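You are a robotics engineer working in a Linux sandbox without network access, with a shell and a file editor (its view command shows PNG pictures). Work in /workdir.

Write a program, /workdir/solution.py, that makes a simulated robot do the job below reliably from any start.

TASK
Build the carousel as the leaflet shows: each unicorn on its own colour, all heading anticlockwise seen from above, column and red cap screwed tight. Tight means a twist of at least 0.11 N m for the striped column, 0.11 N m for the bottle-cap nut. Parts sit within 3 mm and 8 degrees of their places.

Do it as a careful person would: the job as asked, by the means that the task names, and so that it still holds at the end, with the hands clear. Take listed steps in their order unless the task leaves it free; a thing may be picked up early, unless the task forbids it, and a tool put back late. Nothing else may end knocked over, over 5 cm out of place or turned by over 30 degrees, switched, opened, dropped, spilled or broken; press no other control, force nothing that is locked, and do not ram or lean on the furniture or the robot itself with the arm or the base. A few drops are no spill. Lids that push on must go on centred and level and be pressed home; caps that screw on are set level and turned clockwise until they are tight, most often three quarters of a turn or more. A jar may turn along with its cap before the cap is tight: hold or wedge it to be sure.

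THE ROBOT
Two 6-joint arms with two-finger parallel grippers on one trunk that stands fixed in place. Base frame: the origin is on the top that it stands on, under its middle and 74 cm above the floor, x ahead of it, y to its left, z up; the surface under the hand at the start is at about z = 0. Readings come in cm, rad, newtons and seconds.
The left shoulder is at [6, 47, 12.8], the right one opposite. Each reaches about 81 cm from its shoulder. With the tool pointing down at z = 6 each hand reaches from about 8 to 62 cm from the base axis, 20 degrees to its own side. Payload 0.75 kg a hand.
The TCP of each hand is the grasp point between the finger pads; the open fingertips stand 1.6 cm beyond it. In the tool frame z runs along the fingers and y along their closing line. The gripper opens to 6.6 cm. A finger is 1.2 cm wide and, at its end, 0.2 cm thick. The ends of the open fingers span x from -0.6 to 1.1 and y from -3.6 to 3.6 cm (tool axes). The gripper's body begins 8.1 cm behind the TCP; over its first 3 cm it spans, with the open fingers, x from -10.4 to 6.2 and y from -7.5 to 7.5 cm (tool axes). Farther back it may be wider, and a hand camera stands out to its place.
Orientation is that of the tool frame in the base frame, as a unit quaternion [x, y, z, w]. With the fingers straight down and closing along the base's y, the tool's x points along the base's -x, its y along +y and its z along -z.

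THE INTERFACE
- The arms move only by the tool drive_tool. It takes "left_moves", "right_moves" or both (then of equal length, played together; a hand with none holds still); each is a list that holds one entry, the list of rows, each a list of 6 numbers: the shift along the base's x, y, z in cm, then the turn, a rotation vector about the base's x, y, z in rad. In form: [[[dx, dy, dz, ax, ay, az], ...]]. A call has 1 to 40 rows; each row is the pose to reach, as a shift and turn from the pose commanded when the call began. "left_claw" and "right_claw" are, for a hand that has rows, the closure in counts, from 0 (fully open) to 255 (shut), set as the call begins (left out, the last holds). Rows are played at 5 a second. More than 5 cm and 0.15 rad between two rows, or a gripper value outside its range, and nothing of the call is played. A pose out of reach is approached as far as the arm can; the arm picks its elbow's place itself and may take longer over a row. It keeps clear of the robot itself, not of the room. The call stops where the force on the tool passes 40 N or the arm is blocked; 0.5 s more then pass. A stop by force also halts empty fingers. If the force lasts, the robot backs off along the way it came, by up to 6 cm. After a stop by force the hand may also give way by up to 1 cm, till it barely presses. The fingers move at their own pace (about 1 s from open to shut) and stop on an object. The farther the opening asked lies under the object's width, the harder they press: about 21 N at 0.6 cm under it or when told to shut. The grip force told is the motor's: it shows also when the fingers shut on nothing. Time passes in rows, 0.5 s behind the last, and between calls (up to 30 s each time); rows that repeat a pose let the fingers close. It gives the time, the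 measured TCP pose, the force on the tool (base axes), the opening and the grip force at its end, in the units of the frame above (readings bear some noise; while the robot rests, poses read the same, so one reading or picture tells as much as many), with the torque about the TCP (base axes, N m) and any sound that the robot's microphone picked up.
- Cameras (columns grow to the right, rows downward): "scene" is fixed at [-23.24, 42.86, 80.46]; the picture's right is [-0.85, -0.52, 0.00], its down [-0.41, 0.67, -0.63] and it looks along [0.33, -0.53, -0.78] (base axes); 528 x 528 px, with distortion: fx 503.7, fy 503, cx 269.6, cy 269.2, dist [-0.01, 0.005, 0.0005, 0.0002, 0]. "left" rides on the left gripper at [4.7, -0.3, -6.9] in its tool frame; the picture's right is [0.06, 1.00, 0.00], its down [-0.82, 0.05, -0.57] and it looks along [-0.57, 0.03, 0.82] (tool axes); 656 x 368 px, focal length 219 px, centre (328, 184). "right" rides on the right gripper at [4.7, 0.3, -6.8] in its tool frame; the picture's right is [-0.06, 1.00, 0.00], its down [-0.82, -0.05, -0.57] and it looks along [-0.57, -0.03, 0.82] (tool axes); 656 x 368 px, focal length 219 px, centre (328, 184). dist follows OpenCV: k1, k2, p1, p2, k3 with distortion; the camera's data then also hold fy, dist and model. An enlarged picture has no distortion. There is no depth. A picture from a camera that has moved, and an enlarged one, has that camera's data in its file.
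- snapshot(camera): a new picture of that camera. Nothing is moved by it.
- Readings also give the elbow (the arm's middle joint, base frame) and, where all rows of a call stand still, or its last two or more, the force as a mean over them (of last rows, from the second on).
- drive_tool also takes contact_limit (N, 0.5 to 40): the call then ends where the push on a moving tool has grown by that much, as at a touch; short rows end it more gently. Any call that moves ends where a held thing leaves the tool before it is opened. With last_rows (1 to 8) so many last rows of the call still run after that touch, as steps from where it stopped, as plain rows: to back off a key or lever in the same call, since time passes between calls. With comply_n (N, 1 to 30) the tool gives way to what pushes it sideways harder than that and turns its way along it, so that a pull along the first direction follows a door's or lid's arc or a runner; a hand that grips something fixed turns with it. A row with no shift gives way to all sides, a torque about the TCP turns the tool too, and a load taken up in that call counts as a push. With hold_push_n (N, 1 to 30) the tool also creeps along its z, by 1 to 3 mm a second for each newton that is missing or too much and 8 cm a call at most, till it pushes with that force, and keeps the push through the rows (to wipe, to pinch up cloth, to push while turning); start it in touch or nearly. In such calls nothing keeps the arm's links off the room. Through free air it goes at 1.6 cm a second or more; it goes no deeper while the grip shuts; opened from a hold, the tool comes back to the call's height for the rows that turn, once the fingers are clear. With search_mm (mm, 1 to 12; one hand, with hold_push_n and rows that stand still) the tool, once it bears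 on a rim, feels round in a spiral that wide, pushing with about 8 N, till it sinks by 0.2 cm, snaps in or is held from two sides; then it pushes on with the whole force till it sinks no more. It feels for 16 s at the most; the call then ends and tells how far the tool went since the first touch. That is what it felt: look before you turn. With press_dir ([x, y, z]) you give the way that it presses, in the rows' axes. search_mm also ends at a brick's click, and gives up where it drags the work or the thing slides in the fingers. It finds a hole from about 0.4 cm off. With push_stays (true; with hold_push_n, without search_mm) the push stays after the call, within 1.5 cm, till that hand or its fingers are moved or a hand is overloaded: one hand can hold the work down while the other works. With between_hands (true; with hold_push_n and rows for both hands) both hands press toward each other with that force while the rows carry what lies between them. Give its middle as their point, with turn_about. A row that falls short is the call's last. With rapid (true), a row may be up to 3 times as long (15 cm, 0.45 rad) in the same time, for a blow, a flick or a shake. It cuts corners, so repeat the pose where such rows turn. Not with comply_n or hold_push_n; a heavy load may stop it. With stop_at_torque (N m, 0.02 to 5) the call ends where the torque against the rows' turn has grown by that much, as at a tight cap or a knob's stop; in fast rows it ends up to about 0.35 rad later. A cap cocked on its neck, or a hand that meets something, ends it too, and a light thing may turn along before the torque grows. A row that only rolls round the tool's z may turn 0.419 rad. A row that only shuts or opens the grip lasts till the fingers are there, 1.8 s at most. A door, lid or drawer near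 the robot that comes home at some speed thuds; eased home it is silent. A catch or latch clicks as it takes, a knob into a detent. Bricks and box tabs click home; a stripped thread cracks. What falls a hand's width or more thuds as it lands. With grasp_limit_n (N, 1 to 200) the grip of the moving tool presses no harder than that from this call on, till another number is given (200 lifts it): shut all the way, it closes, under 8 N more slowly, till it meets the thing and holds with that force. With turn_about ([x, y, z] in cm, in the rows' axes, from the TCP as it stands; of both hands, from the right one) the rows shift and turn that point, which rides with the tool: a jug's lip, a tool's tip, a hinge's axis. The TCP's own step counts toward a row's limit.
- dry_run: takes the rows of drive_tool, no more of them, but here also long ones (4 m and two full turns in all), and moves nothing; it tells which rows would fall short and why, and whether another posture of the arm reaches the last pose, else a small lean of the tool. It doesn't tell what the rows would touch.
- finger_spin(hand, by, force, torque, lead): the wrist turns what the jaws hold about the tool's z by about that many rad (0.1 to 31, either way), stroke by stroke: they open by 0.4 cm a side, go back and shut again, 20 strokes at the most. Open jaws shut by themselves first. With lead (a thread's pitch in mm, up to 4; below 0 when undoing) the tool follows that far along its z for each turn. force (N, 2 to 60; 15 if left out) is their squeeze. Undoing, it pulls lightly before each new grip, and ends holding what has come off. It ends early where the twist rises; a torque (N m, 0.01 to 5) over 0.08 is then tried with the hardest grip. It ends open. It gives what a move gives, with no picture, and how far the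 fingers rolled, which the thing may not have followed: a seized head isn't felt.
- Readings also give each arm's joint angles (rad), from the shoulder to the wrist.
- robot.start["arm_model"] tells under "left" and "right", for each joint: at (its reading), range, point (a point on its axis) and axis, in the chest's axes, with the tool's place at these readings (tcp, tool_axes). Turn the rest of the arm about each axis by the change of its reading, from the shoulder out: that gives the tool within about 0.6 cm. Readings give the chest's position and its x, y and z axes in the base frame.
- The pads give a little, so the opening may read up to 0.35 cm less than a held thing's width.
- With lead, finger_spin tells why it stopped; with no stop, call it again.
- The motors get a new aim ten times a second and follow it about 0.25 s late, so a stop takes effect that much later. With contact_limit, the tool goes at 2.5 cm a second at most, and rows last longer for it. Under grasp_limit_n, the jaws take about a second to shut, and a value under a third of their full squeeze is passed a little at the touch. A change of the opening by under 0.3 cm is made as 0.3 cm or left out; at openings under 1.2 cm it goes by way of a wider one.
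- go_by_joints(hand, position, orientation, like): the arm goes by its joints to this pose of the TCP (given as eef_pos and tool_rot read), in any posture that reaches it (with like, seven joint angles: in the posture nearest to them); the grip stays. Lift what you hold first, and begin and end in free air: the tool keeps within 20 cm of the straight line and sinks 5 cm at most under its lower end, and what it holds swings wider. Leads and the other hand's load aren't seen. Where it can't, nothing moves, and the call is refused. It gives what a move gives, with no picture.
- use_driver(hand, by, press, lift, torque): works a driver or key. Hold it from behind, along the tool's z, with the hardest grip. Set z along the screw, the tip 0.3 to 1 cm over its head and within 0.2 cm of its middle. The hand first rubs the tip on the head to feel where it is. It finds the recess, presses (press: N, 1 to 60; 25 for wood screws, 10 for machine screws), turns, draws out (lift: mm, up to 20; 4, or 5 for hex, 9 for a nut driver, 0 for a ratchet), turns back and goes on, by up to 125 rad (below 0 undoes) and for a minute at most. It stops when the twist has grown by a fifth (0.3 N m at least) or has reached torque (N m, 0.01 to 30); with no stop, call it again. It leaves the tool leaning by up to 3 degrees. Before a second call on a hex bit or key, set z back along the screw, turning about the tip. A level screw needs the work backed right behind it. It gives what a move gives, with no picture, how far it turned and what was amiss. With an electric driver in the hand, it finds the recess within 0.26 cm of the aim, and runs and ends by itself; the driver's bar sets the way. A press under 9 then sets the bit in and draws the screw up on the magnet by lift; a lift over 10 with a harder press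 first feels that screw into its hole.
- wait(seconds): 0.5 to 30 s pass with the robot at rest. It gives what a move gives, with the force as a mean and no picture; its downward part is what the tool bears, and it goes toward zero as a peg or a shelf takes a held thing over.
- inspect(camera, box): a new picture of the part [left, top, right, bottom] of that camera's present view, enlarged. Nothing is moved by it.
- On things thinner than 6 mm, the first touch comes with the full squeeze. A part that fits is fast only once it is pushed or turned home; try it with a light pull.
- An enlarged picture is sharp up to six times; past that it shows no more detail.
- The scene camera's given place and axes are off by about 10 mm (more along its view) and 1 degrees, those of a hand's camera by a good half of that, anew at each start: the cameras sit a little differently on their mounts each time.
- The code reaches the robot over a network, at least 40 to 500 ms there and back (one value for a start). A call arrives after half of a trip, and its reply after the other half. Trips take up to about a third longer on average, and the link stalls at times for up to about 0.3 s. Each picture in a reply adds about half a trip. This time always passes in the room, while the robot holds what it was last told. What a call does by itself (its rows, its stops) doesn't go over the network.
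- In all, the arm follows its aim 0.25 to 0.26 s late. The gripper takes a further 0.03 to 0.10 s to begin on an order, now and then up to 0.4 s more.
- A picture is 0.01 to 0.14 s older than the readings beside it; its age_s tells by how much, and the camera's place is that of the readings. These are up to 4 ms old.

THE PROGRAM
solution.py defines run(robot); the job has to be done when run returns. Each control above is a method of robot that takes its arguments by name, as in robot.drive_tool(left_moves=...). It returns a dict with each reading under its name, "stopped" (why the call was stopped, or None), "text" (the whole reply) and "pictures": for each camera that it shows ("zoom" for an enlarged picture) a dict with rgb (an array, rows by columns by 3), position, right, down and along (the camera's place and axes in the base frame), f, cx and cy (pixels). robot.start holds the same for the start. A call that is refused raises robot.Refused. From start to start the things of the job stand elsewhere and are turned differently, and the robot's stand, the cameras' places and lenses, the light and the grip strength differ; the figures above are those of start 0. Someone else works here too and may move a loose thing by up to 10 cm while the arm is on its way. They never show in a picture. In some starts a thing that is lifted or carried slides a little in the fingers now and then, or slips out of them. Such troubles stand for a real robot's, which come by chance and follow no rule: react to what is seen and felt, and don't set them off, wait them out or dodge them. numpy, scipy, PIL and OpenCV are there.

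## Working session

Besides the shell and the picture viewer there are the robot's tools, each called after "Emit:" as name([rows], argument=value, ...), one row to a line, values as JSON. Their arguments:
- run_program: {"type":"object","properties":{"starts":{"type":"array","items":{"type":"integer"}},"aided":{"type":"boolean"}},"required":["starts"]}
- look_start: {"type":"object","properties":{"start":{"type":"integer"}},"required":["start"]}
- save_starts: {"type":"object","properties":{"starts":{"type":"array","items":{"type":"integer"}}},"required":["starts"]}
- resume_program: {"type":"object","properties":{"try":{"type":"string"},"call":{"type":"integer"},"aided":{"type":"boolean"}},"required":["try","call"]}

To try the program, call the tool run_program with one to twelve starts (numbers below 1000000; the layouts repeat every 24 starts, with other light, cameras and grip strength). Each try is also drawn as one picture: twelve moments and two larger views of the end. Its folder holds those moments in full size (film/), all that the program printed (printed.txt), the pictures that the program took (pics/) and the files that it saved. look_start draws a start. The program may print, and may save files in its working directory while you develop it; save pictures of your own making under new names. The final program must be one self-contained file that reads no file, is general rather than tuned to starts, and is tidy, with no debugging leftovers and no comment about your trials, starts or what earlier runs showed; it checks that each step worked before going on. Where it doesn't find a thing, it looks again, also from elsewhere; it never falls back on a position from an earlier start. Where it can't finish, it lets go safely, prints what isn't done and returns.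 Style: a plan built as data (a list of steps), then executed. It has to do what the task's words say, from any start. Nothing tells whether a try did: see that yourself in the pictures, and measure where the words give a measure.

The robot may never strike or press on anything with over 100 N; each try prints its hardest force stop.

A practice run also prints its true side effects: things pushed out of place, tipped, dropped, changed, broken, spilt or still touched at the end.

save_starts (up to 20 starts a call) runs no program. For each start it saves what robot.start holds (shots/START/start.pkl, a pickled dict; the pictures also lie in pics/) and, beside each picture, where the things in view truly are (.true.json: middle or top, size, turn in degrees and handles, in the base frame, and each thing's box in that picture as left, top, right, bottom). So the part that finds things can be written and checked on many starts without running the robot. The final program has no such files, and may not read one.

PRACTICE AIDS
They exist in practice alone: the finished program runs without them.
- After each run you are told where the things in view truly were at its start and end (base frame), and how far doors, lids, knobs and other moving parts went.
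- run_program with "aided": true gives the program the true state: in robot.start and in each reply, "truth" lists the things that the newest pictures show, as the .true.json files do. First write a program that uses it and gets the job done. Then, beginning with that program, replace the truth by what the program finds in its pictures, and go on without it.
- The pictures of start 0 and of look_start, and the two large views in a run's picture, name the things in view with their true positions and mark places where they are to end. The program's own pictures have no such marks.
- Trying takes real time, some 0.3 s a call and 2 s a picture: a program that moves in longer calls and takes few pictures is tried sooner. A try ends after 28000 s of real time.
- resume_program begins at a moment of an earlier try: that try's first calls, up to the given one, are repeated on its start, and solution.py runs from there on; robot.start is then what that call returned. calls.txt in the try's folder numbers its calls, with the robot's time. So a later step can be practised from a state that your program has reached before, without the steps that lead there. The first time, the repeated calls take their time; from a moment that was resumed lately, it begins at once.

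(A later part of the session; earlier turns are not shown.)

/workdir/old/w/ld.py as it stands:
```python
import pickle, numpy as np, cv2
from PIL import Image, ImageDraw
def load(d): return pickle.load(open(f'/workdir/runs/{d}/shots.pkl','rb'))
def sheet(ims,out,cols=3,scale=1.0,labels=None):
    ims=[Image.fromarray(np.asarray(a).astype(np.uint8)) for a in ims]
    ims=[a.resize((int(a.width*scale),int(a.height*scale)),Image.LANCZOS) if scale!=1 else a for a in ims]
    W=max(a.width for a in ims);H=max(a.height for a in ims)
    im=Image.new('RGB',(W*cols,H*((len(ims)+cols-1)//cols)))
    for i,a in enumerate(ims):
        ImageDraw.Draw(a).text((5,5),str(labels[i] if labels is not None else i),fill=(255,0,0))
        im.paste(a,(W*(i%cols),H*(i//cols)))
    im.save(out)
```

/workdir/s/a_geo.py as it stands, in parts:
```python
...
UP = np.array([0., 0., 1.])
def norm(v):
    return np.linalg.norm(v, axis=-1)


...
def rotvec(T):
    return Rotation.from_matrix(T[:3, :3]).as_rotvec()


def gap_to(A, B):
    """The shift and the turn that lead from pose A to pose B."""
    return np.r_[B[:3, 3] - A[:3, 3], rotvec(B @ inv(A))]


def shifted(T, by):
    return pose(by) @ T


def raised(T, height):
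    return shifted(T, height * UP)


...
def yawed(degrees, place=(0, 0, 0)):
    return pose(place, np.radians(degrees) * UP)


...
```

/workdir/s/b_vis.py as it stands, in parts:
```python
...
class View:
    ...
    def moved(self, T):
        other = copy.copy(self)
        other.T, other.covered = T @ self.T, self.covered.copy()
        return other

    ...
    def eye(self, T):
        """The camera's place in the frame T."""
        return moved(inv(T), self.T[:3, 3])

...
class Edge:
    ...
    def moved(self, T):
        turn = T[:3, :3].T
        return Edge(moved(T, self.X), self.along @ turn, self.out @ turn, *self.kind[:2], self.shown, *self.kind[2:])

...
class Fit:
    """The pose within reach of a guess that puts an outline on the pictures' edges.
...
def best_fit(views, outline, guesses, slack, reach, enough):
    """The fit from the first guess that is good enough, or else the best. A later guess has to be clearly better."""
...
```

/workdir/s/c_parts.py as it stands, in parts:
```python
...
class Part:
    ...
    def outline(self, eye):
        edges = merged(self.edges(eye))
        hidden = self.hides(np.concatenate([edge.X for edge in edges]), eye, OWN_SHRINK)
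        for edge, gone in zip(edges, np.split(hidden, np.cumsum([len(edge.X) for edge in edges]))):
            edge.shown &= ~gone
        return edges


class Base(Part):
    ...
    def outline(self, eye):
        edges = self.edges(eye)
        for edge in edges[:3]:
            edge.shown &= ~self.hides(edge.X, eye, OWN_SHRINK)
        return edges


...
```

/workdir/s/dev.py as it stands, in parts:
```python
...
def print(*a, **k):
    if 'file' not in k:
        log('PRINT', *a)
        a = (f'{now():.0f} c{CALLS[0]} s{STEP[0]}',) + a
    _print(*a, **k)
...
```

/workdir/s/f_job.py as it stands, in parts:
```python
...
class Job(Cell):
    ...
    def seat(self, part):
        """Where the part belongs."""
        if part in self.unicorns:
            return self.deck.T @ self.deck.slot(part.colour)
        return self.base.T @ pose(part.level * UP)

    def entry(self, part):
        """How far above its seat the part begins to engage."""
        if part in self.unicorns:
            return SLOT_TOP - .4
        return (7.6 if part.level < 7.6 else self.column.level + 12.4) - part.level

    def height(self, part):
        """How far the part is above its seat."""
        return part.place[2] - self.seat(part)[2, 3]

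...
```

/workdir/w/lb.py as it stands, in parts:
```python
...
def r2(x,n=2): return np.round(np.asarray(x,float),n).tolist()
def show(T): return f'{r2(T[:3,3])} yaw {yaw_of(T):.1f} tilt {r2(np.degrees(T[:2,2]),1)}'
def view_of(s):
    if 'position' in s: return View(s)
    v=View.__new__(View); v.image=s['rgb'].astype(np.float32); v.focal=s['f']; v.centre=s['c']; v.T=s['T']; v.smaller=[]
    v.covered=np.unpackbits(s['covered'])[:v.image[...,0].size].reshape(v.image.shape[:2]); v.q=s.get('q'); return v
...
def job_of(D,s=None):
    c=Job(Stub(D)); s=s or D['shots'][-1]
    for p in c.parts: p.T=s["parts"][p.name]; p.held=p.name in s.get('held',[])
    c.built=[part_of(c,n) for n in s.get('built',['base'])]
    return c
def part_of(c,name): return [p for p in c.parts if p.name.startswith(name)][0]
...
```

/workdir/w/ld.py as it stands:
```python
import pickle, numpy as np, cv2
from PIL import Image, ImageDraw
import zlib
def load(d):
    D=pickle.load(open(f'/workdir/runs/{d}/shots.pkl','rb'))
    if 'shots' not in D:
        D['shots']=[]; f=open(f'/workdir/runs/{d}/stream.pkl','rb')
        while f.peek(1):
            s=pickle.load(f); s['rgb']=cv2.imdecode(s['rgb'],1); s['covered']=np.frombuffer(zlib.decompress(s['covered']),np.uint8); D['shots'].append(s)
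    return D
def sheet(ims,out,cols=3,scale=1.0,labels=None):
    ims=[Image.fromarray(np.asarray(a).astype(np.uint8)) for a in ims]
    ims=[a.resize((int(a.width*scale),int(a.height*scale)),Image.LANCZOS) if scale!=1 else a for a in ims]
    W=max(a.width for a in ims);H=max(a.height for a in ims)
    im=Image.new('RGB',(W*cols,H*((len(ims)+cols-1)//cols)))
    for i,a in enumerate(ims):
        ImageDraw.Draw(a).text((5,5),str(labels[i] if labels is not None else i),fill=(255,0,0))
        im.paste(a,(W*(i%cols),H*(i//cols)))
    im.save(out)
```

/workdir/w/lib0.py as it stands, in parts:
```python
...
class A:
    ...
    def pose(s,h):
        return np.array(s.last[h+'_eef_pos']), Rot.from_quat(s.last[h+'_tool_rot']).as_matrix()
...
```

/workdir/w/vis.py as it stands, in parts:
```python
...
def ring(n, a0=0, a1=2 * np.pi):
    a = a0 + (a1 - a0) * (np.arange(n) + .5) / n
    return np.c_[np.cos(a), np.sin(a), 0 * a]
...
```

View /workdir/w/a.png

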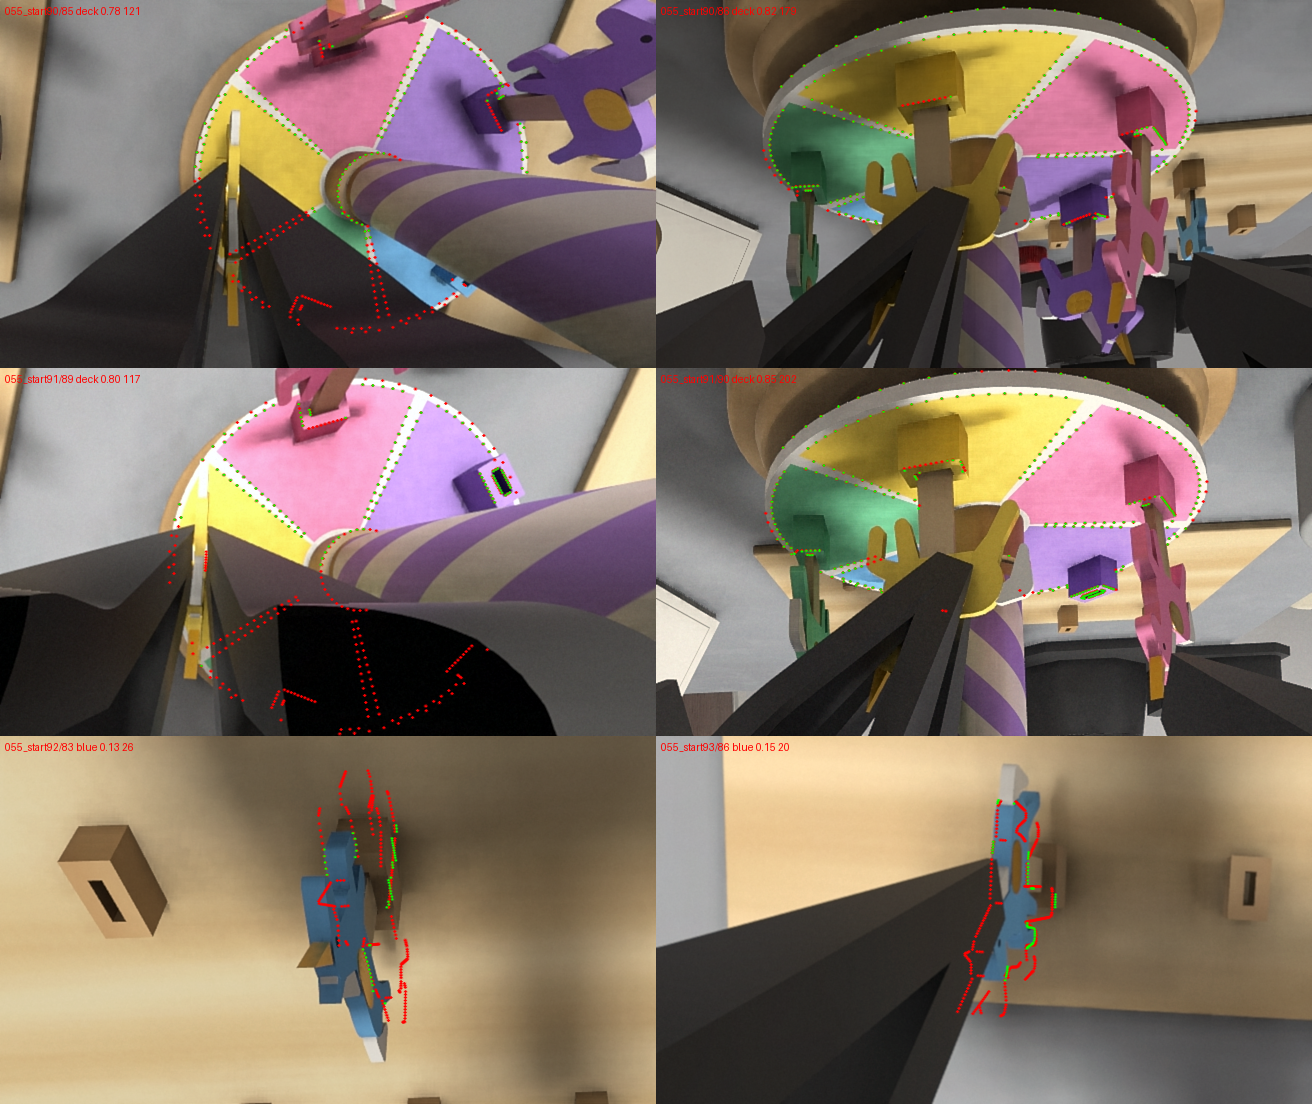

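```bash
cd /workdir/w; cat > t16.py <<'EOF'
exec(open('/workdir/w/lb.py').read())
import time
for d in sorted(glob.glob('/workdir/runs/055_*')):
    D=load(os.path.basename(d)); S=D['shots']
    for i,s in enumerate(S):
        if s['tag']=='measure' and s['held'] and 'unicorn' in s['held'][0]:
            c=job_of(D,s); p=part_of(c,s['held'][0])
            if c.height(p)<1 and norm(s['tool'][:3,3]-p.place)<6:
                v=view_of(s); out=[]
                for rock in (.012,.04):
                    at=p.T
                    slack=(.5,(rock,rock,.03))
                    at=raised(c.seat(p),c.entry(p)) if rock<.02 else c.deck.T
                    starts=[shifted(at,v.T[:3,:3]@w) for w in (0*UP,*ring(4)*.7)]+[c.deck.T@yawed(t)@inv(c.deck.T)@at for t in (-7,7,-14,14)]
                    f=best_fit([v],c.outline([c.deck],at),starts,slack,.7,.66); mv=f.T@inv(at)
                    m=moved(inv(mv@c.seat(p)),moved(p.T,[0,0,1.2]))
                    out.append(f'sh {f.share:.2f} {f.support:.0f} off {r2(m-[0,0,1.2])} mv {r2(gap_to(c.deck.T,mv@c.deck.T)[:3])} {r2(np.degrees(rotvec(mv)),1)}')
                print(d[-2:],i,s['side'][0],p.colour[:3],' | '.join(out))
EOF
python t16.py
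```

```text
84 57 l blu sh 0.93 175 off [-0.02, -0.01, 0.13] mv [-0.03, 0.0, 0.03] [-0.2, 0.1, 0.6] | sh 0.93 175 off [-0.02, -0.01, 0.13] mv [-0.03, 0.0, 0.03] [-0.2, 0.1, 0.6]
84 64 l gre sh 0.92 170 off [-0.0, -0.04, 0.29] mv [-0.02, -0.0, -0.01] [-0.2, 0.0, -0.4] | sh 0.92 170 off [-0.0, -0.03, 0.3] mv [-0.02, -0.0, -0.01] [-0.2, 0.0, -0.4]
84 73 l pin sh 0.91 157 off [0.06, -0.04, 0.04] mv [-0.06, 0.04, -0.0] [0.1, 0.1, -0.5] | sh 0.92 157 off [0.06, -0.04, 0.04] mv [-0.06, 0.04, -0.0] [0.1, 0.1, -0.5]
84 82 l yel sh 0.87 137 off [0.13, 0.07, 0.16] mv [-0.01, 0.0, -0.0] [-0.0, 0.1, 0.4] | sh 0.87 137 off [0.13, 0.07, 0.16] mv [-0.01, 0.0, -0.0] [-0.0, 0.1, 0.4]
84 89 l pur sh 0.82 116 off [-0.05, 0.01, 0.08] mv [0.06, 0.02, 0.02] [-0.1, -0.0, 0.4] | sh 0.82 116 off [-0.05, 0.01, 0.09] mv [0.06, 0.02, 0.02] [-0.1, -0.1, 0.4]
85 53 l gre sh 0.87 158 off [0.06, 0.06, 0.13] mv [-0.02, 0.01, -0.02] [-0.1, -0.1, -0.6] | sh 0.87 158 off [0.06, 0.06, 0.13] mv [-0.02, 0.01, -0.02] [-0.1, -0.1, -0.6]
85 62 l pin sh 0.93 172 off [-0.04, 0.01, 0.4] mv [0.1, -0.08, -0.01] [0.0, -0.0, 0.1] | sh 0.93 172 off [-0.04, 0.01, 0.4] mv [0.1, -0.08, -0.01] [0.0, -0.0, 0.1]
85 71 l pur sh 0.83 149 off [-0.02, 0.11, 0.38] mv [-0.02, -0.02, -0.02] [-0.1, -0.1, -0.1] | sh 0.83 149 off [-0.02, 0.11, 0.38] mv [-0.02, -0.02, -0.02] [-0.1, -0.1, -0.1]
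85 78 l yel sh 0.86 114 off [-0.01, 0.07, 0.17] mv [0.05, -0.0, -0.01] [0.0, 0.2, 0.3] | sh 0.86 114 off [-0.01, 0.07, 0.17] mv [0.05, -0.0, -0.01] [0.0, 0.2, 0.4]
85 89 r blu sh 0.85 138 off [0.03, -0.08, 0.12] mv [-0.0, 0.04, -0.0] [0.0, 0.1, 0.1] | sh 0.85 138 off [0.03, -0.08, 0.12] mv [-0.0, 0.04, -0.0] [0.0, 0.1, 0.1]
85 94 r blu sh 0.85 137 off [0.02, -0.04, 0.06] mv [0.02, 0.01, -0.03] [0.0, 0.0, -0.0] | sh 0.85 137 off [0.02, -0.04, 0.06] mv [0.02, 0.01, -0.03] [0.0, 0.0, -0.0]
85 99 r blu sh 0.87 139 off [-0.04, 0.02, 0.08] mv [0.04, -0.03, -0.02] [-0.0, 0.0, 0.3] | sh 0.87 140 off [-0.04, 0.02, 0.08] mv [0.04, -0.03, -0.02] [-0.0, -0.0, 0.3]
85 104 r blu sh 0.87 143 off [0.02, -0.01, 0.23] mv [-0.02, 0.0, -0.02] [-0.0, -0.0, -1.5] | sh 0.87 143 off [0.02, -0.01, 0.23] mv [-0.02, 0.0, -0.02] [-0.0, -0.0, -1.5]
86 54 l gre sh 0.86 160 off [0.0, 0.07, 0.08] mv [-0.07, -0.13, -0.0] [0.1, 0.1, -0.5] | sh 0.86 160 off [0.0, 0.07, 0.08] mv [-0.07, -0.13, -0.0] [0.1, 0.2, -0.5]
86 61 l yel sh 0.84 156 off [-0.02, 0.02, 0.24] mv [-0.02, 0.0, 0.03] [0.1, -0.1, -0.8] | sh 0.85 157 off [-0.02, 0.02, 0.24] mv [-0.02, 0.0, 0.03] [0.1, -0.1, -0.8]
86 68 l blu sh 0.94 133 off [-0.02, 0.01, 0.12] mv [0.08, -0.05, 0.01] [0.0, 0.1, 1.1] | sh 0.94 133 off [-0.02, 0.01, 0.12] mv [0.08, -0.05, 0.02] [0.0, 0.1, 1.1]
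86 75 l pin sh 0.90 173 off [-0.0, -0.07, 0.06] mv [0.0, 0.04, 0.04] [0.2, -0.0, 1.2] | sh 0.91 173 off [-0.0, -0.07, 0.06] mv [0.0, 0.04, 0.04] [0.2, -0.0, 1.2]
86 82 l pur sh 0.88 124 off [-0.0, -0.09, 0.01] mv [0.01, -0.04, 0.01] [-0.3, 0.0, -0.3] | sh 0.88 124 off [-0.0, -0.09, 0.01] mv [0.01, -0.04, 0.02] [-0.3, 0.1, -0.3]
87 54 l blu sh 0.93 170 off [-0.02, -0.11, 0.47] mv [0.01, 0.01, 0.04] [0.9, -0.2, -0.3] | sh 0.94 166 off [-0.01, -0.1, 0.5] mv [0.0, 0.01, 0.04] [1.1, -0.3, -0.4]
87 61 l gre sh 0.52 95 off [-0.13, -0.0, -0.32] mv [0.07, -0.01, 0.17] [0.4, -0.3, 0.5] | sh 0.66 125 off [-0.06, 0.07, 0.03] mv [0.05, 0.0, 0.06] [3.0, -0.6, -0.1]
87 68 l pin sh 0.92 154 off [0.01, -0.01, 0.24] mv [0.01, -0.11, 0.02] [-0.0, 0.1, 0.2] | sh 0.92 154 off [0.01, -0.01, 0.23] mv [0.01, -0.11, 0.02] [-0.1, 0.1, 0.2]
87 75 l pur sh 0.82 125 off [0.16, -0.0, 0.33] mv [0.02, 0.01, 0.01] [-0.1, -0.0, -0.4] | sh 0.82 125 off [0.16, -0.0, 0.33] mv [0.02, 0.01, 0.01] [-0.1, -0.0, -0.4]
87 82 l yel sh 0.69 96 off [0.02, 0.05, 0.01] mv [0.03, 0.02, 0.04] [-0.7, 0.2, 0.4] | sh 0.69 96 off [0.02, 0.05, 0.04] mv [0.03, 0.02, 0.03] [-0.9, 0.2, 0.4]
88 54 l pur sh 0.91 165 off [0.06, -0.01, 0.4] mv [-0.02, 0.04, -0.02] [-0.0, -0.1, 0.1] | sh 0.91 165 off [0.06, -0.01, 0.4] mv [-0.02, 0.04, -0.02] [-0.0, -0.1, 0.1]
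88 61 l yel sh 0.90 146 off [-0.01, 0.01, 0.22] mv [-0.03, -0.02, -0.02] [0.1, 0.0, 0.1] | sh 0.90 147 off [-0.01, 0.01, 0.22] mv [-0.03, -0.02, -0.02] [0.1, 0.0, 0.1]
88 70 l pin sh 0.88 131 off [0.01, 0.05, 0.13] mv [-0.1, 0.02, 0.04] [-0.1, 0.1, -0.8] | sh 0.88 131 off [0.01, 0.05, 0.14] mv [-0.1, 0.02, 0.03] [-0.1, 0.1, -0.8]
88 77 l gre sh 0.83 108 off [0.04, -0.09, 0.02] mv [0.01, -0.06, 0.01] [-0.2, 0.2, 0.5] | sh 0.83 108 off [0.04, -0.09, 0.02] mv [0.01, -0.06, 0.01] [-0.2, 0.3, 0.5]
88 84 l blu sh 0.83 140 off [0.0, 0.03, 0.18] mv [-0.02, 0.01, -0.03] [-0.1, -0.1, -0.3] | sh 0.83 140 off [0.0, 0.03, 0.18] mv [-0.02, 0.01, -0.03] [-0.1, -0.1, -0.3]
89 56 l pin sh 0.91 167 off [-0.06, 0.01, 0.04] mv [0.02, 0.02, -0.02] [-0.2, -0.1, 0.7] | sh 0.91 167 off [-0.06, 0.01, 0.04] mv [0.02, 0.02, -0.02] [-0.2, -0.1, 0.7]
89 63 l gre sh 0.82 137 off [-0.05, 0.01, -0.03] mv [-0.02, -0.01, 0.02] [1.3, 0.4, 0.6] | sh 0.83 143 off [-0.03, 0.02, 0.0] mv [-0.02, -0.01, 0.02] [1.7, 0.5, 0.5]
89 71 l pur sh 0.87 147 off [-0.08, -0.07, -0.03] mv [0.02, 0.03, 0.08] [-1.1, -0.8, -0.5] | sh 0.90 153 off [-0.06, -0.06, 0.03] mv [0.02, 0.04, 0.05] [-1.4, -1.1, -0.7]
89 78 l yel sh 0.78 107 off [0.02, -0.05, 0.2] mv [-0.03, 0.03, -0.03] [-0.1, 0.2, 0.3] | sh 0.78 107 off [0.01, -0.05, 0.21] mv [-0.03, 0.03, -0.03] [-0.1, 0.2, 0.3]
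89 89 l blu sh 0.91 122 off [-0.04, -0.05, 0.15] mv [-0.01, -0.08, 0.0] [0.1, 0.1, -0.5] | sh 0.91 123 off [-0.04, -0.04, 0.14] mv [-0.01, -0.08, 0.0] [0.1, 0.1, -0.5]
90 57 l pur sh 0.92 184 off [-0.04, 0.09, 0.0] mv [0.01, 0.03, 0.07] [-0.5, 0.7, -0.1] | sh 0.92 184 off [-0.04, 0.09, 0.01] mv [0.01, 0.03, 0.06] [-0.6, 0.8, -0.1]
90 66 l gre sh 0.87 175 off [-0.0, -0.09, 0.18] mv [0.01, 0.01, -0.05] [0.1, 0.0, 0.1] | sh 0.87 175 off [-0.0, -0.09, 0.18] mv [0.01, 0.01, -0.05] [0.1, 0.0, 0.1]
90 75 l pin sh 0.90 150 off [-0.04, 0.04, 0.38] mv [0.09, -0.04, 0.0] [-0.0, 0.0, -0.1] | sh 0.90 150 off [-0.03, 0.04, 0.38] mv [0.09, -0.04, 0.0] [-0.1, 0.0, -0.1]
90 85 l yel sh 0.59 90 off [-0.03, -0.06, -0.24] mv [0.05, 0.03, 0.11] [0.3, 0.3, -0.1] | sh 0.78 121 off [0.03, 0.01, 0.03] mv [0.02, 0.03, 0.11] [3.1, 0.3, -0.3]
90 90 l yel sh 0.69 106 off [-0.05, -0.14, 0.35] mv [-0.01, 0.09, 0.11] [0.6, 0.5, 0.6] | sh 0.85 133 off [0.03, -0.06, 0.6] mv [-0.02, 0.09, 0.07] [2.8, 0.3, 0.2]
90 97 l blu sh 0.88 115 off [0.03, 0.06, 0.05] mv [-0.05, 0.02, -0.04] [-0.5, 0.5, -0.9] | sh 0.88 114 off [0.03, 0.06, 0.06] mv [-0.05, 0.02, -0.04] [-0.5, 0.6, -0.9]
91 58 l pin sh 0.85 151 off [-0.01, -0.1, 0.11] mv [-0.0, -0.04, 0.01] [-0.1, 0.1, 0.5] | sh 0.85 151 off [-0.0, -0.1, 0.11] mv [-0.0, -0.04, 0.0] [-0.1, 0.1, 0.5]
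91 67 l blu sh 0.82 144 off [-0.04, -0.02, -0.2] mv [-0.01, 0.12, 0.16] [1.1, 0.2, -0.4] | sh 0.94 162 off [0.05, 0.06, 0.05] mv [-0.03, 0.09, 0.08] [2.6, 0.8, -1.0]
91 73 l blu sh 0.92 159 off [0.12, -0.09, 0.32] mv [0.06, -0.04, -0.02] [-0.1, 0.0, -2.2] | sh 0.93 160 off [0.11, -0.1, 0.31] mv [0.06, -0.04, -0.02] [-0.1, 0.0, -2.2]
91 82 l gre sh 0.77 124 off [-0.05, 0.05, 0.31] mv [0.01, 0.11, -0.05] [-0.1, -0.0, -0.7] | sh 0.77 124 off [-0.05, 0.05, 0.31] mv [0.01, 0.11, -0.05] [-0.1, -0.0, -0.7]
91 89 l yel sh 0.63 93 off [-0.18, -0.06, -0.4] mv [0.09, 0.06, 0.24] [0.6, 0.2, 0.6] | sh 0.80 117 off [-0.03, 0.05, 0.02] mv [0.04, 0.0, 0.09] [3.2, 1.0, -0.4]
91 94 l yel sh 0.84 124 off [0.0, 0.03, 0.09] mv [0.06, -0.04, -0.0] [0.0, -0.1, 0.4] | sh 0.84 124 off [0.0, 0.03, 0.09] mv [0.06, -0.04, -0.0] [0.0, -0.1, 0.4]
91 101 l pur sh 0.91 126 off [-0.02, -0.01, 0.08] mv [0.0, -0.07, 0.06] [-0.1, 0.1, -0.6] | sh 0.91 126 off [-0.02, -0.01, 0.08] mv [0.0, -0.07, 0.06] [-0.1, 0.1, -0.6]
92 57 l pin sh 0.91 171 off [0.02, 0.01, 0.1] mv [-0.01, 0.04, -0.02] [0.1, 0.1, 0.1] | sh 0.91 170 off [0.02, 0.01, 0.09] mv [-0.01, 0.04, -0.02] [0.1, 0.1, 0.1]
92 64 l gre sh 0.88 186 off [-0.04, 0.03, 0.23] mv [-0.01, -0.03, -0.02] [-0.0, -0.1, -0.6] | sh 0.88 186 off [-0.04, 0.04, 0.23] mv [-0.01, -0.03, -0.02] [-0.0, -0.1, -0.6]
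92 71 l yel sh 0.85 136 off [0.01, 0.0, 0.18] mv [-0.04, 0.03, 0.01] [0.0, 0.3, -0.6] | sh 0.86 136 off [0.01, 0.01, 0.18] mv [-0.04, 0.03, 0.01] [0.0, 0.4, -0.6]
92 80 l pur sh 0.68 111 off [0.29, -0.1, -0.06] mv [-0.35, -0.06, 0.12] [0.4, 0.2, 0.8] | sh 0.68 112 off [0.29, -0.1, -0.05] mv [-0.35, -0.06, 0.11] [0.5, 0.2, 0.8]
92 92 l blu sh 0.86 136 off [-0.04, -0.02, 0.24] mv [0.03, 0.05, -0.02] [-0.1, -0.0, 1.2] | sh 0.86 135 off [-0.04, -0.02, 0.24] mv [0.03, 0.05, -0.02] [-0.1, -0.0, 1.2]
93 58 l pin sh 0.92 173 off [0.01, 0.08, 0.08] mv [0.0, -0.03, -0.04] [0.0, -0.1, 0.3] | sh 0.92 173 off [0.01, 0.08, 0.08] mv [0.0, -0.03, -0.04] [0.0, -0.1, 0.3]
93 65 l pur sh 0.87 166 off [-0.06, 0.02, 0.27] mv [-0.04, 0.04, 0.02] [0.0, 0.1, -1.0] | sh 0.87 165 off [-0.05, 0.02, 0.27] mv [-0.04, 0.04, 0.02] [-0.0, 0.1, -1.0]
93 74 l gre sh 0.83 136 off [-0.02, 0.02, 0.23] mv [-0.01, 0.01, -0.03] [-0.0, 0.1, -0.1] | sh 0.83 136 off [-0.02, 0.02, 0.23] mv [-0.01, 0.01, -0.03] [-0.0, 0.1, -0.1]
93 83 l yel sh 0.86 116 off [-0.01, -0.09, 0.26] mv [-0.0, 0.04, 0.04] [0.1, 0.1, -0.0] | sh 0.86 116 off [-0.01, -0.09, 0.27] mv [-0.0, 0.05, 0.04] [0.1, 0.2, -0.0]
93 94 l blu sh 0.90 121 off [-0.03, -0.02, 0.12] mv [-0.02, -0.05, 0.02] [-0.0, -0.0, 0.1] | sh 0.90 121 off [-0.03, -0.02, 0.12] mv [-0.02, -0.05, 0.02] [-0.0, -0.1, 0.1]
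94 59 l gre sh 0.87 156 off [0.03, -0.02, 0.12] mv [-0.06, -0.02, -0.01] [-0.1, 0.0, 0.1] | sh 0.87 156 off [0.02, -0.02, 0.12] mv [-0.06, -0.02, -0.01] [-0.1, 0.0, 0.1]
94 66 l pur sh 0.62 101 off [-0.05, -0.02, 0.42] mv [0.03, 0.04, 0.01] [-0.1, 0.1, 2.5] | sh 0.61 99 off [-0.04, -0.02, 0.42] mv [0.03, 0.04, 0.01] [-0.1, 0.1, 2.5]
94 73 l blu sh 0.86 129 off [-0.05, -0.11, 0.1] mv [0.04, -0.01, 0.02] [0.0, 0.2, 0.6] | sh 0.86 130 off [-0.05, -0.11, 0.1] mv [0.04, -0.01, 0.02] [0.0, 0.2, 0.6]
94 80 l pin sh 0.89 131 off [0.05, -0.0, 0.17] mv [-0.03, -0.01, 0.01] [0.0, 0.1, 0.9] | sh 0.89 131 off [0.05, -0.0, 0.17] mv [-0.03, -0.01, 0.01] [0.0, 0.1, 0.9]
94 87 l yel sh 0.90 133 off [0.0, -0.04, 0.23] mv [-0.08, -0.08, 0.02] [0.1, 0.0, 0.3] | sh 0.90 133 off [0.0, -0.04, 0.23] mv [-0.08, -0.08, 0.02] [0.2, 0.0, 0.3]
95 64 r pin sh 0.91 172 off [-0.05, -0.07, 0.15] mv [0.03, -0.0, -0.01] [-0.1, -0.1, -0.0] | sh 0.91 173 off [-0.05, -0.07, 0.15] mv [0.03, -0.0, -0.0] [-0.1, -0.1, 0.0]
95 71 r gre sh 0.85 145 off [0.01, -0.02, 0.39] mv [0.03, -0.02, -0.05] [0.2, 0.2, 0.8] | sh 0.85 144 off [0.01, -0.02, 0.38] mv [0.03, -0.02, -0.04] [0.2, 0.2, 0.8]
95 78 r yel sh 0.92 173 off [-0.1, -0.07, 0.05] mv [0.03, 0.04, 0.0] [-0.0, 0.2, -0.7] | sh 0.92 172 off [-0.1, -0.07, 0.05] mv [0.03, 0.04, 0.0] [-0.0, 0.2, -0.7]
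95 87 r pur sh 0.86 179 off [-0.02, 0.03, 0.19] mv [0.01, 0.01, -0.01] [0.1, -0.1, -0.6] | sh 0.86 179 off [-0.02, 0.03, 0.19] mv [0.01, 0.01, -0.01] [0.1, -0.1, -0.6]
```

```bash
cd /workdir/w; cat > t17.py <<'EOF'
exec(open('/workdir/w/lb.py').read())
import time
for d in sorted(glob.glob('/workdir/runs/055_*')):
    D=load(os.path.basename(d)); S=D['shots']; line=[]
    for i,s in enumerate(S):
        if s['tag']=='refit' and (i==0 or S[i-1]['tag']!='refit'):
            c=job_of(D,s); v=view_of(s)
            p=min(c.parts,key=lambda p:norm((p.place-s['tool'][:3,3])[:2]) if not p.flat else abs(abs(moved(inv(p.T),s['tool'][:3,3])[1])-4.5)+norm((p.place-s['tool'][:3,3])[:2])/4-1)
            if not p.flat: continue
            reach=.7; out=[]
            for more in ((),ring(8)*1.8):
                t=time.time()
                starts=[shifted(p.T,reach*w) for w in (0*UP,.6*UP,-.6*UP,*ring(4)*.8,*more)]
                f=best_fit([v],c.outline([p],p.T),starts,(.8*reach,p.slack),reach,.7)
                out.append(f'{f.share:.2f} {f.support:3.0f} {r2(gap_to(p.T,f.T)[:3],1)} {time.time()-t:.1f}s')
            if out[0][:4]<'0.66' or norm(gap_to(p.T,f.T)[:3])>.7: print(d[-2:],i,p.colour[:3],r2(v.eye(p.T),0),' | '.join(out))
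EOF
python t17.py
```

```text
Traceback (most recent call last):
  File "/workdir/w/t17.py", line 14, in <module>
    f=best_fit([v],c.outline([p],p.T),starts,(.8*reach,p.slack),reach,.7)
  File "/workdir/s/b_vis.py", line 245, in best_fit
    fits.append(Fit(views, outline, guess, slack, reach))
                ~~~^^^^^^^^^^^^^^^^^^^^^^^^^^^^^^^^^^^^^
  File "/workdir/s/b_vis.py", line 212, in __init__
    edges = outline(view.eye(T))
  File "/workdir/s/e_cell.py", line 125, in outline
    own = merged([edge.moved(local) for edge in part.outline(moved(inv(local), eye))])
                                                ~~~~~~~~~~~~^^^^^^^^^^^^^^^^^^^^^^^^
  File "/workdir/s/c_parts.py", line 99, in outline
    edges = merged(self.edges(eye))
                   ~~~~~~~~~~^^^^^
  File "/workdir/s/c_parts.py", line 283, in edges
    edges.append(line(a - half * near, b - half * near, n, -near, *paints))
                 ~~~~^^^^^^^^^^^^^^^^^^^^^^^^^^^^^^^^^^^^^^^^^^^^^^^^^^^^^
TypeError: 'list' object is not callable
```

```bash
cd /workdir/w; sed -i 's/; line=\[\]//' t17.py; python t17.py
```

```text
84 67 pin [-1.0, 4.0, 20.0] 0.76  96 [0.1, 0.5, 0.5] 0.3s | 0.76  96 [0.1, 0.5, 0.5] 0.3s
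84 76 yel [-1.0, 4.0, 20.0] 0.77  97 [0.1, 0.6, 0.4] 0.3s | 0.77  97 [0.1, 0.6, 0.4] 0.3s
84 85 pur [-8.0, 4.0, 15.0] 0.78 177 [-0.1, 0.7, 0.2] 0.1s | 0.78 177 [-0.1, 0.7, 0.2] 0.1s
85 21 yel [-4.0, 1.0, 15.0] 0.06   2 [-0.3, -0.4, 0.0] 0.4s | 0.06   2 [-0.3, -0.4, 0.0] 0.9s
85 81 blu [-1.0, 4.0, 20.0] 0.30  40 [0.2, 0.6, -0.2] 0.5s | 0.30  40 [0.2, 0.6, -0.2] 1.1s
89 67 pur [-1.0, -5.0, 19.0] 0.85 172 [-0.1, 0.7, 0.2] 0.3s | 0.85 172 [-0.1, 0.7, 0.2] 0.3s
89 74 yel [-1.0, 4.0, 19.0] 0.75  94 [-0.0, 0.7, 0.2] 0.3s | 0.75  94 [-0.0, 0.7, 0.2] 0.3s
89 81 blu [-1.0, 4.0, 19.0] 0.30  41 [0.2, 0.6, -0.1] 0.6s | 0.73  96 [0.0, 0.9, 0.1] 0.7s
92 83 blu [8.0, -3.0, 17.0] 0.13  27 [0.3, 0.2, -0.1] 0.6s | 0.62 127 [0.8, 0.7, 0.2] 1.2s
93 86 blu [-1.0, 4.0, 19.0] 0.33  44 [0.1, 0.7, 0.1] 0.6s | 0.72  92 [0.1, 0.9, 0.2] 0.7s
94 83 yel [-7.0, 4.0, 15.0] 0.82 139 [0.1, 0.8, 0.1] 0.2s | 0.82 139 [0.1, 0.8, 0.1] 0.2s
95 90 pur [8.0, 5.0, 18.0] 0.49 102 [0.0, 0.1, -0.0] 0.6s | 0.49 102 [0.0, 0.1, -0.0] 1.4s
```

```bash
cd /workdir/w; cat > t18.py <<'EOF'
exec(open('/workdir/w/lb.py').read())
for d,i in (('85',81),('89',81),('93',86),('92',83),('95',90),('95',91)):
    D=load('055_start'+d); s=D['shots'][i]; c=job_of(D,s); v=view_of(s); p=part_of(c,'blue' if d!='95' else 'purple'); o=c.outline([p],p.T)
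    print(d,i,show(p.T))
    for x in (-.8,0,.8):
        print(x,[ (lambda f:f'{f.share:.2f}')(Fit([v],o,p.T@pose((x,y,0)),(.56,p.slack),.7)) for y in np.arange(-1.5,1.6,.25)])
    f=max((Fit([v],o,p.T@pose((x,y,0)),(.56,p.slack),.7) for x in (-.8,0,.8) for y in np.arange(-1.5,1.6,.25)),key=lambda f:f.merit)
    print('   best',r2(f.share),r2((inv(p.T)@f.T)[:3,3]),r2(np.degrees(rotvec(inv(p.T)@f.T)),1))
EOF
python t18.py
```

```text
85 81 [8.66, 15.08, 0.34] yaw -92.1 tilt [-1.1, 0.3]
-0.8 ['0.00', '0.00', '0.00', '0.19', '0.74', '0.74', '0.74', '0.74', '0.74', '0.14', '0.07', '0.02', '0.00']
0 ['0.00', '0.00', '0.07', '0.09', '0.18', '0.17', '0.16', '0.15', '0.17', '0.07', '0.06', '0.01', '0.00']
0.8 ['0.00', '0.00', '0.05', '0.14', '0.15', '0.14', '0.05', '0.05', '0.04', '0.04', '0.03', '0.00', '0.00']
   best 0.74 [-0.88, 0.09, 0.38] [-1.4, 0.0, 0.2]
89 81 [8.31, 14.74, 0.59] yaw -89.5 tilt [-0.8, 0.6]
-0.8 ['0.01', '0.00', '0.00', '0.18', '0.73', '0.73', '0.73', '0.73', '0.73', '0.15', '0.06', '0.02', '0.01']
0 ['0.00', '0.00', '0.07', '0.09', '0.15', '0.15', '0.19', '0.17', '0.08', '0.07', '0.07', '0.01', '0.00']
0.8 ['0.00', '0.00', '0.11', '0.11', '0.13', '0.09', '0.07', '0.07', '0.05', '0.03', '0.04', '0.01', '0.00']
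   best 0.73 [-0.9, 0.05, 0.15] [-0.8, 0.1, 0.7]
93 86 [8.39, 19.02, 0.38] yaw -99.2 tilt [-0.4, -0.5]
-0.8 ['0.00', '0.10', '0.17', '0.72', '0.72', '0.72', '0.72', '0.72', '0.13', '0.07', '0.06', '0.00', '0.00']
0 ['0.00', '0.07', '0.11', '0.09', '0.13', '0.13', '0.12', '0.17', '0.07', '0.07', '0.06', '0.00', '0.00']
0.8 ['0.00', '0.09', '0.12', '0.12', '0.07', '0.05', '0.07', '0.07', '0.02', '0.03', '0.00', '0.00', '0.00']
   best 0.72 [-0.92, -0.08, 0.23] [-0.2, -0.2, -0.3]
92 83 [5.04, 17.78, 0.24] yaw -100.3 tilt [-1.1, 0.6]
-0.8 ['0.00', '0.00', '0.00', '0.00', '0.07', '0.12', '0.12', '0.16', '0.62', '0.62', '0.63', '0.63', '0.07']
0 ['0.00', '0.00', '0.00', '0.00', '0.06', '0.12', '0.12', '0.12', '0.11', '0.11', '0.11', '0.05', '0.04']
0.8 ['0.00', '0.00', '0.00', '0.00', '0.05', '0.08', '0.09', '0.07', '0.13', '0.12', '0.06', '0.06', '0.06']
   best 0.63 [-0.79, 0.63, 0.21] [-0.9, 0.2, -0.7]
95 90 [15.88, -6.47, 4.89] yaw -0.6 tilt [0.1, 0.2]
-0.8 ['0.05', '0.05', '0.09', '0.09', '0.08', '0.08', '0.05', '0.09', '0.06', '0.06', '0.04', '0.06', '0.02']
0 ['0.03', '0.04', '0.08', '0.07', '0.07', '0.43', '0.43', '0.45', '0.42', '0.06', '0.06', '0.09', '0.03']
0.8 ['0.04', '0.04', '0.07', '0.07', '0.06', '0.07', '0.28', '0.42', '0.12', '0.11', '0.06', '0.06', '0.06']
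   best 0.45 [0.1, 0.13, 0.03] [0.2, 2.9, 0.8]
95 91 [15.91, -6.36, 4.85] yaw -0.0 tilt [3.7, 0.0]
-0.8 ['0.05', '0.05', '0.05', '0.06', '0.18', '0.14', '0.14', '0.15', '0.23', '0.05', '0.07', '0.06', '0.02']
0 ['0.01', '0.07', '0.08', '0.02', '0.06', '0.15', '0.33', '0.27', '0.19', '0.08', '0.08', '0.08', '0.05']
0.8 ['0.01', '0.02', '0.04', '0.06', '0.06', '0.07', '0.11', '0.09', '0.09', '0.06', '0.11', '0.11', '0.12']
   best 0.33 [-0.24, -0.07, -0.21] [-2.9, -0.8, -3.4]
```

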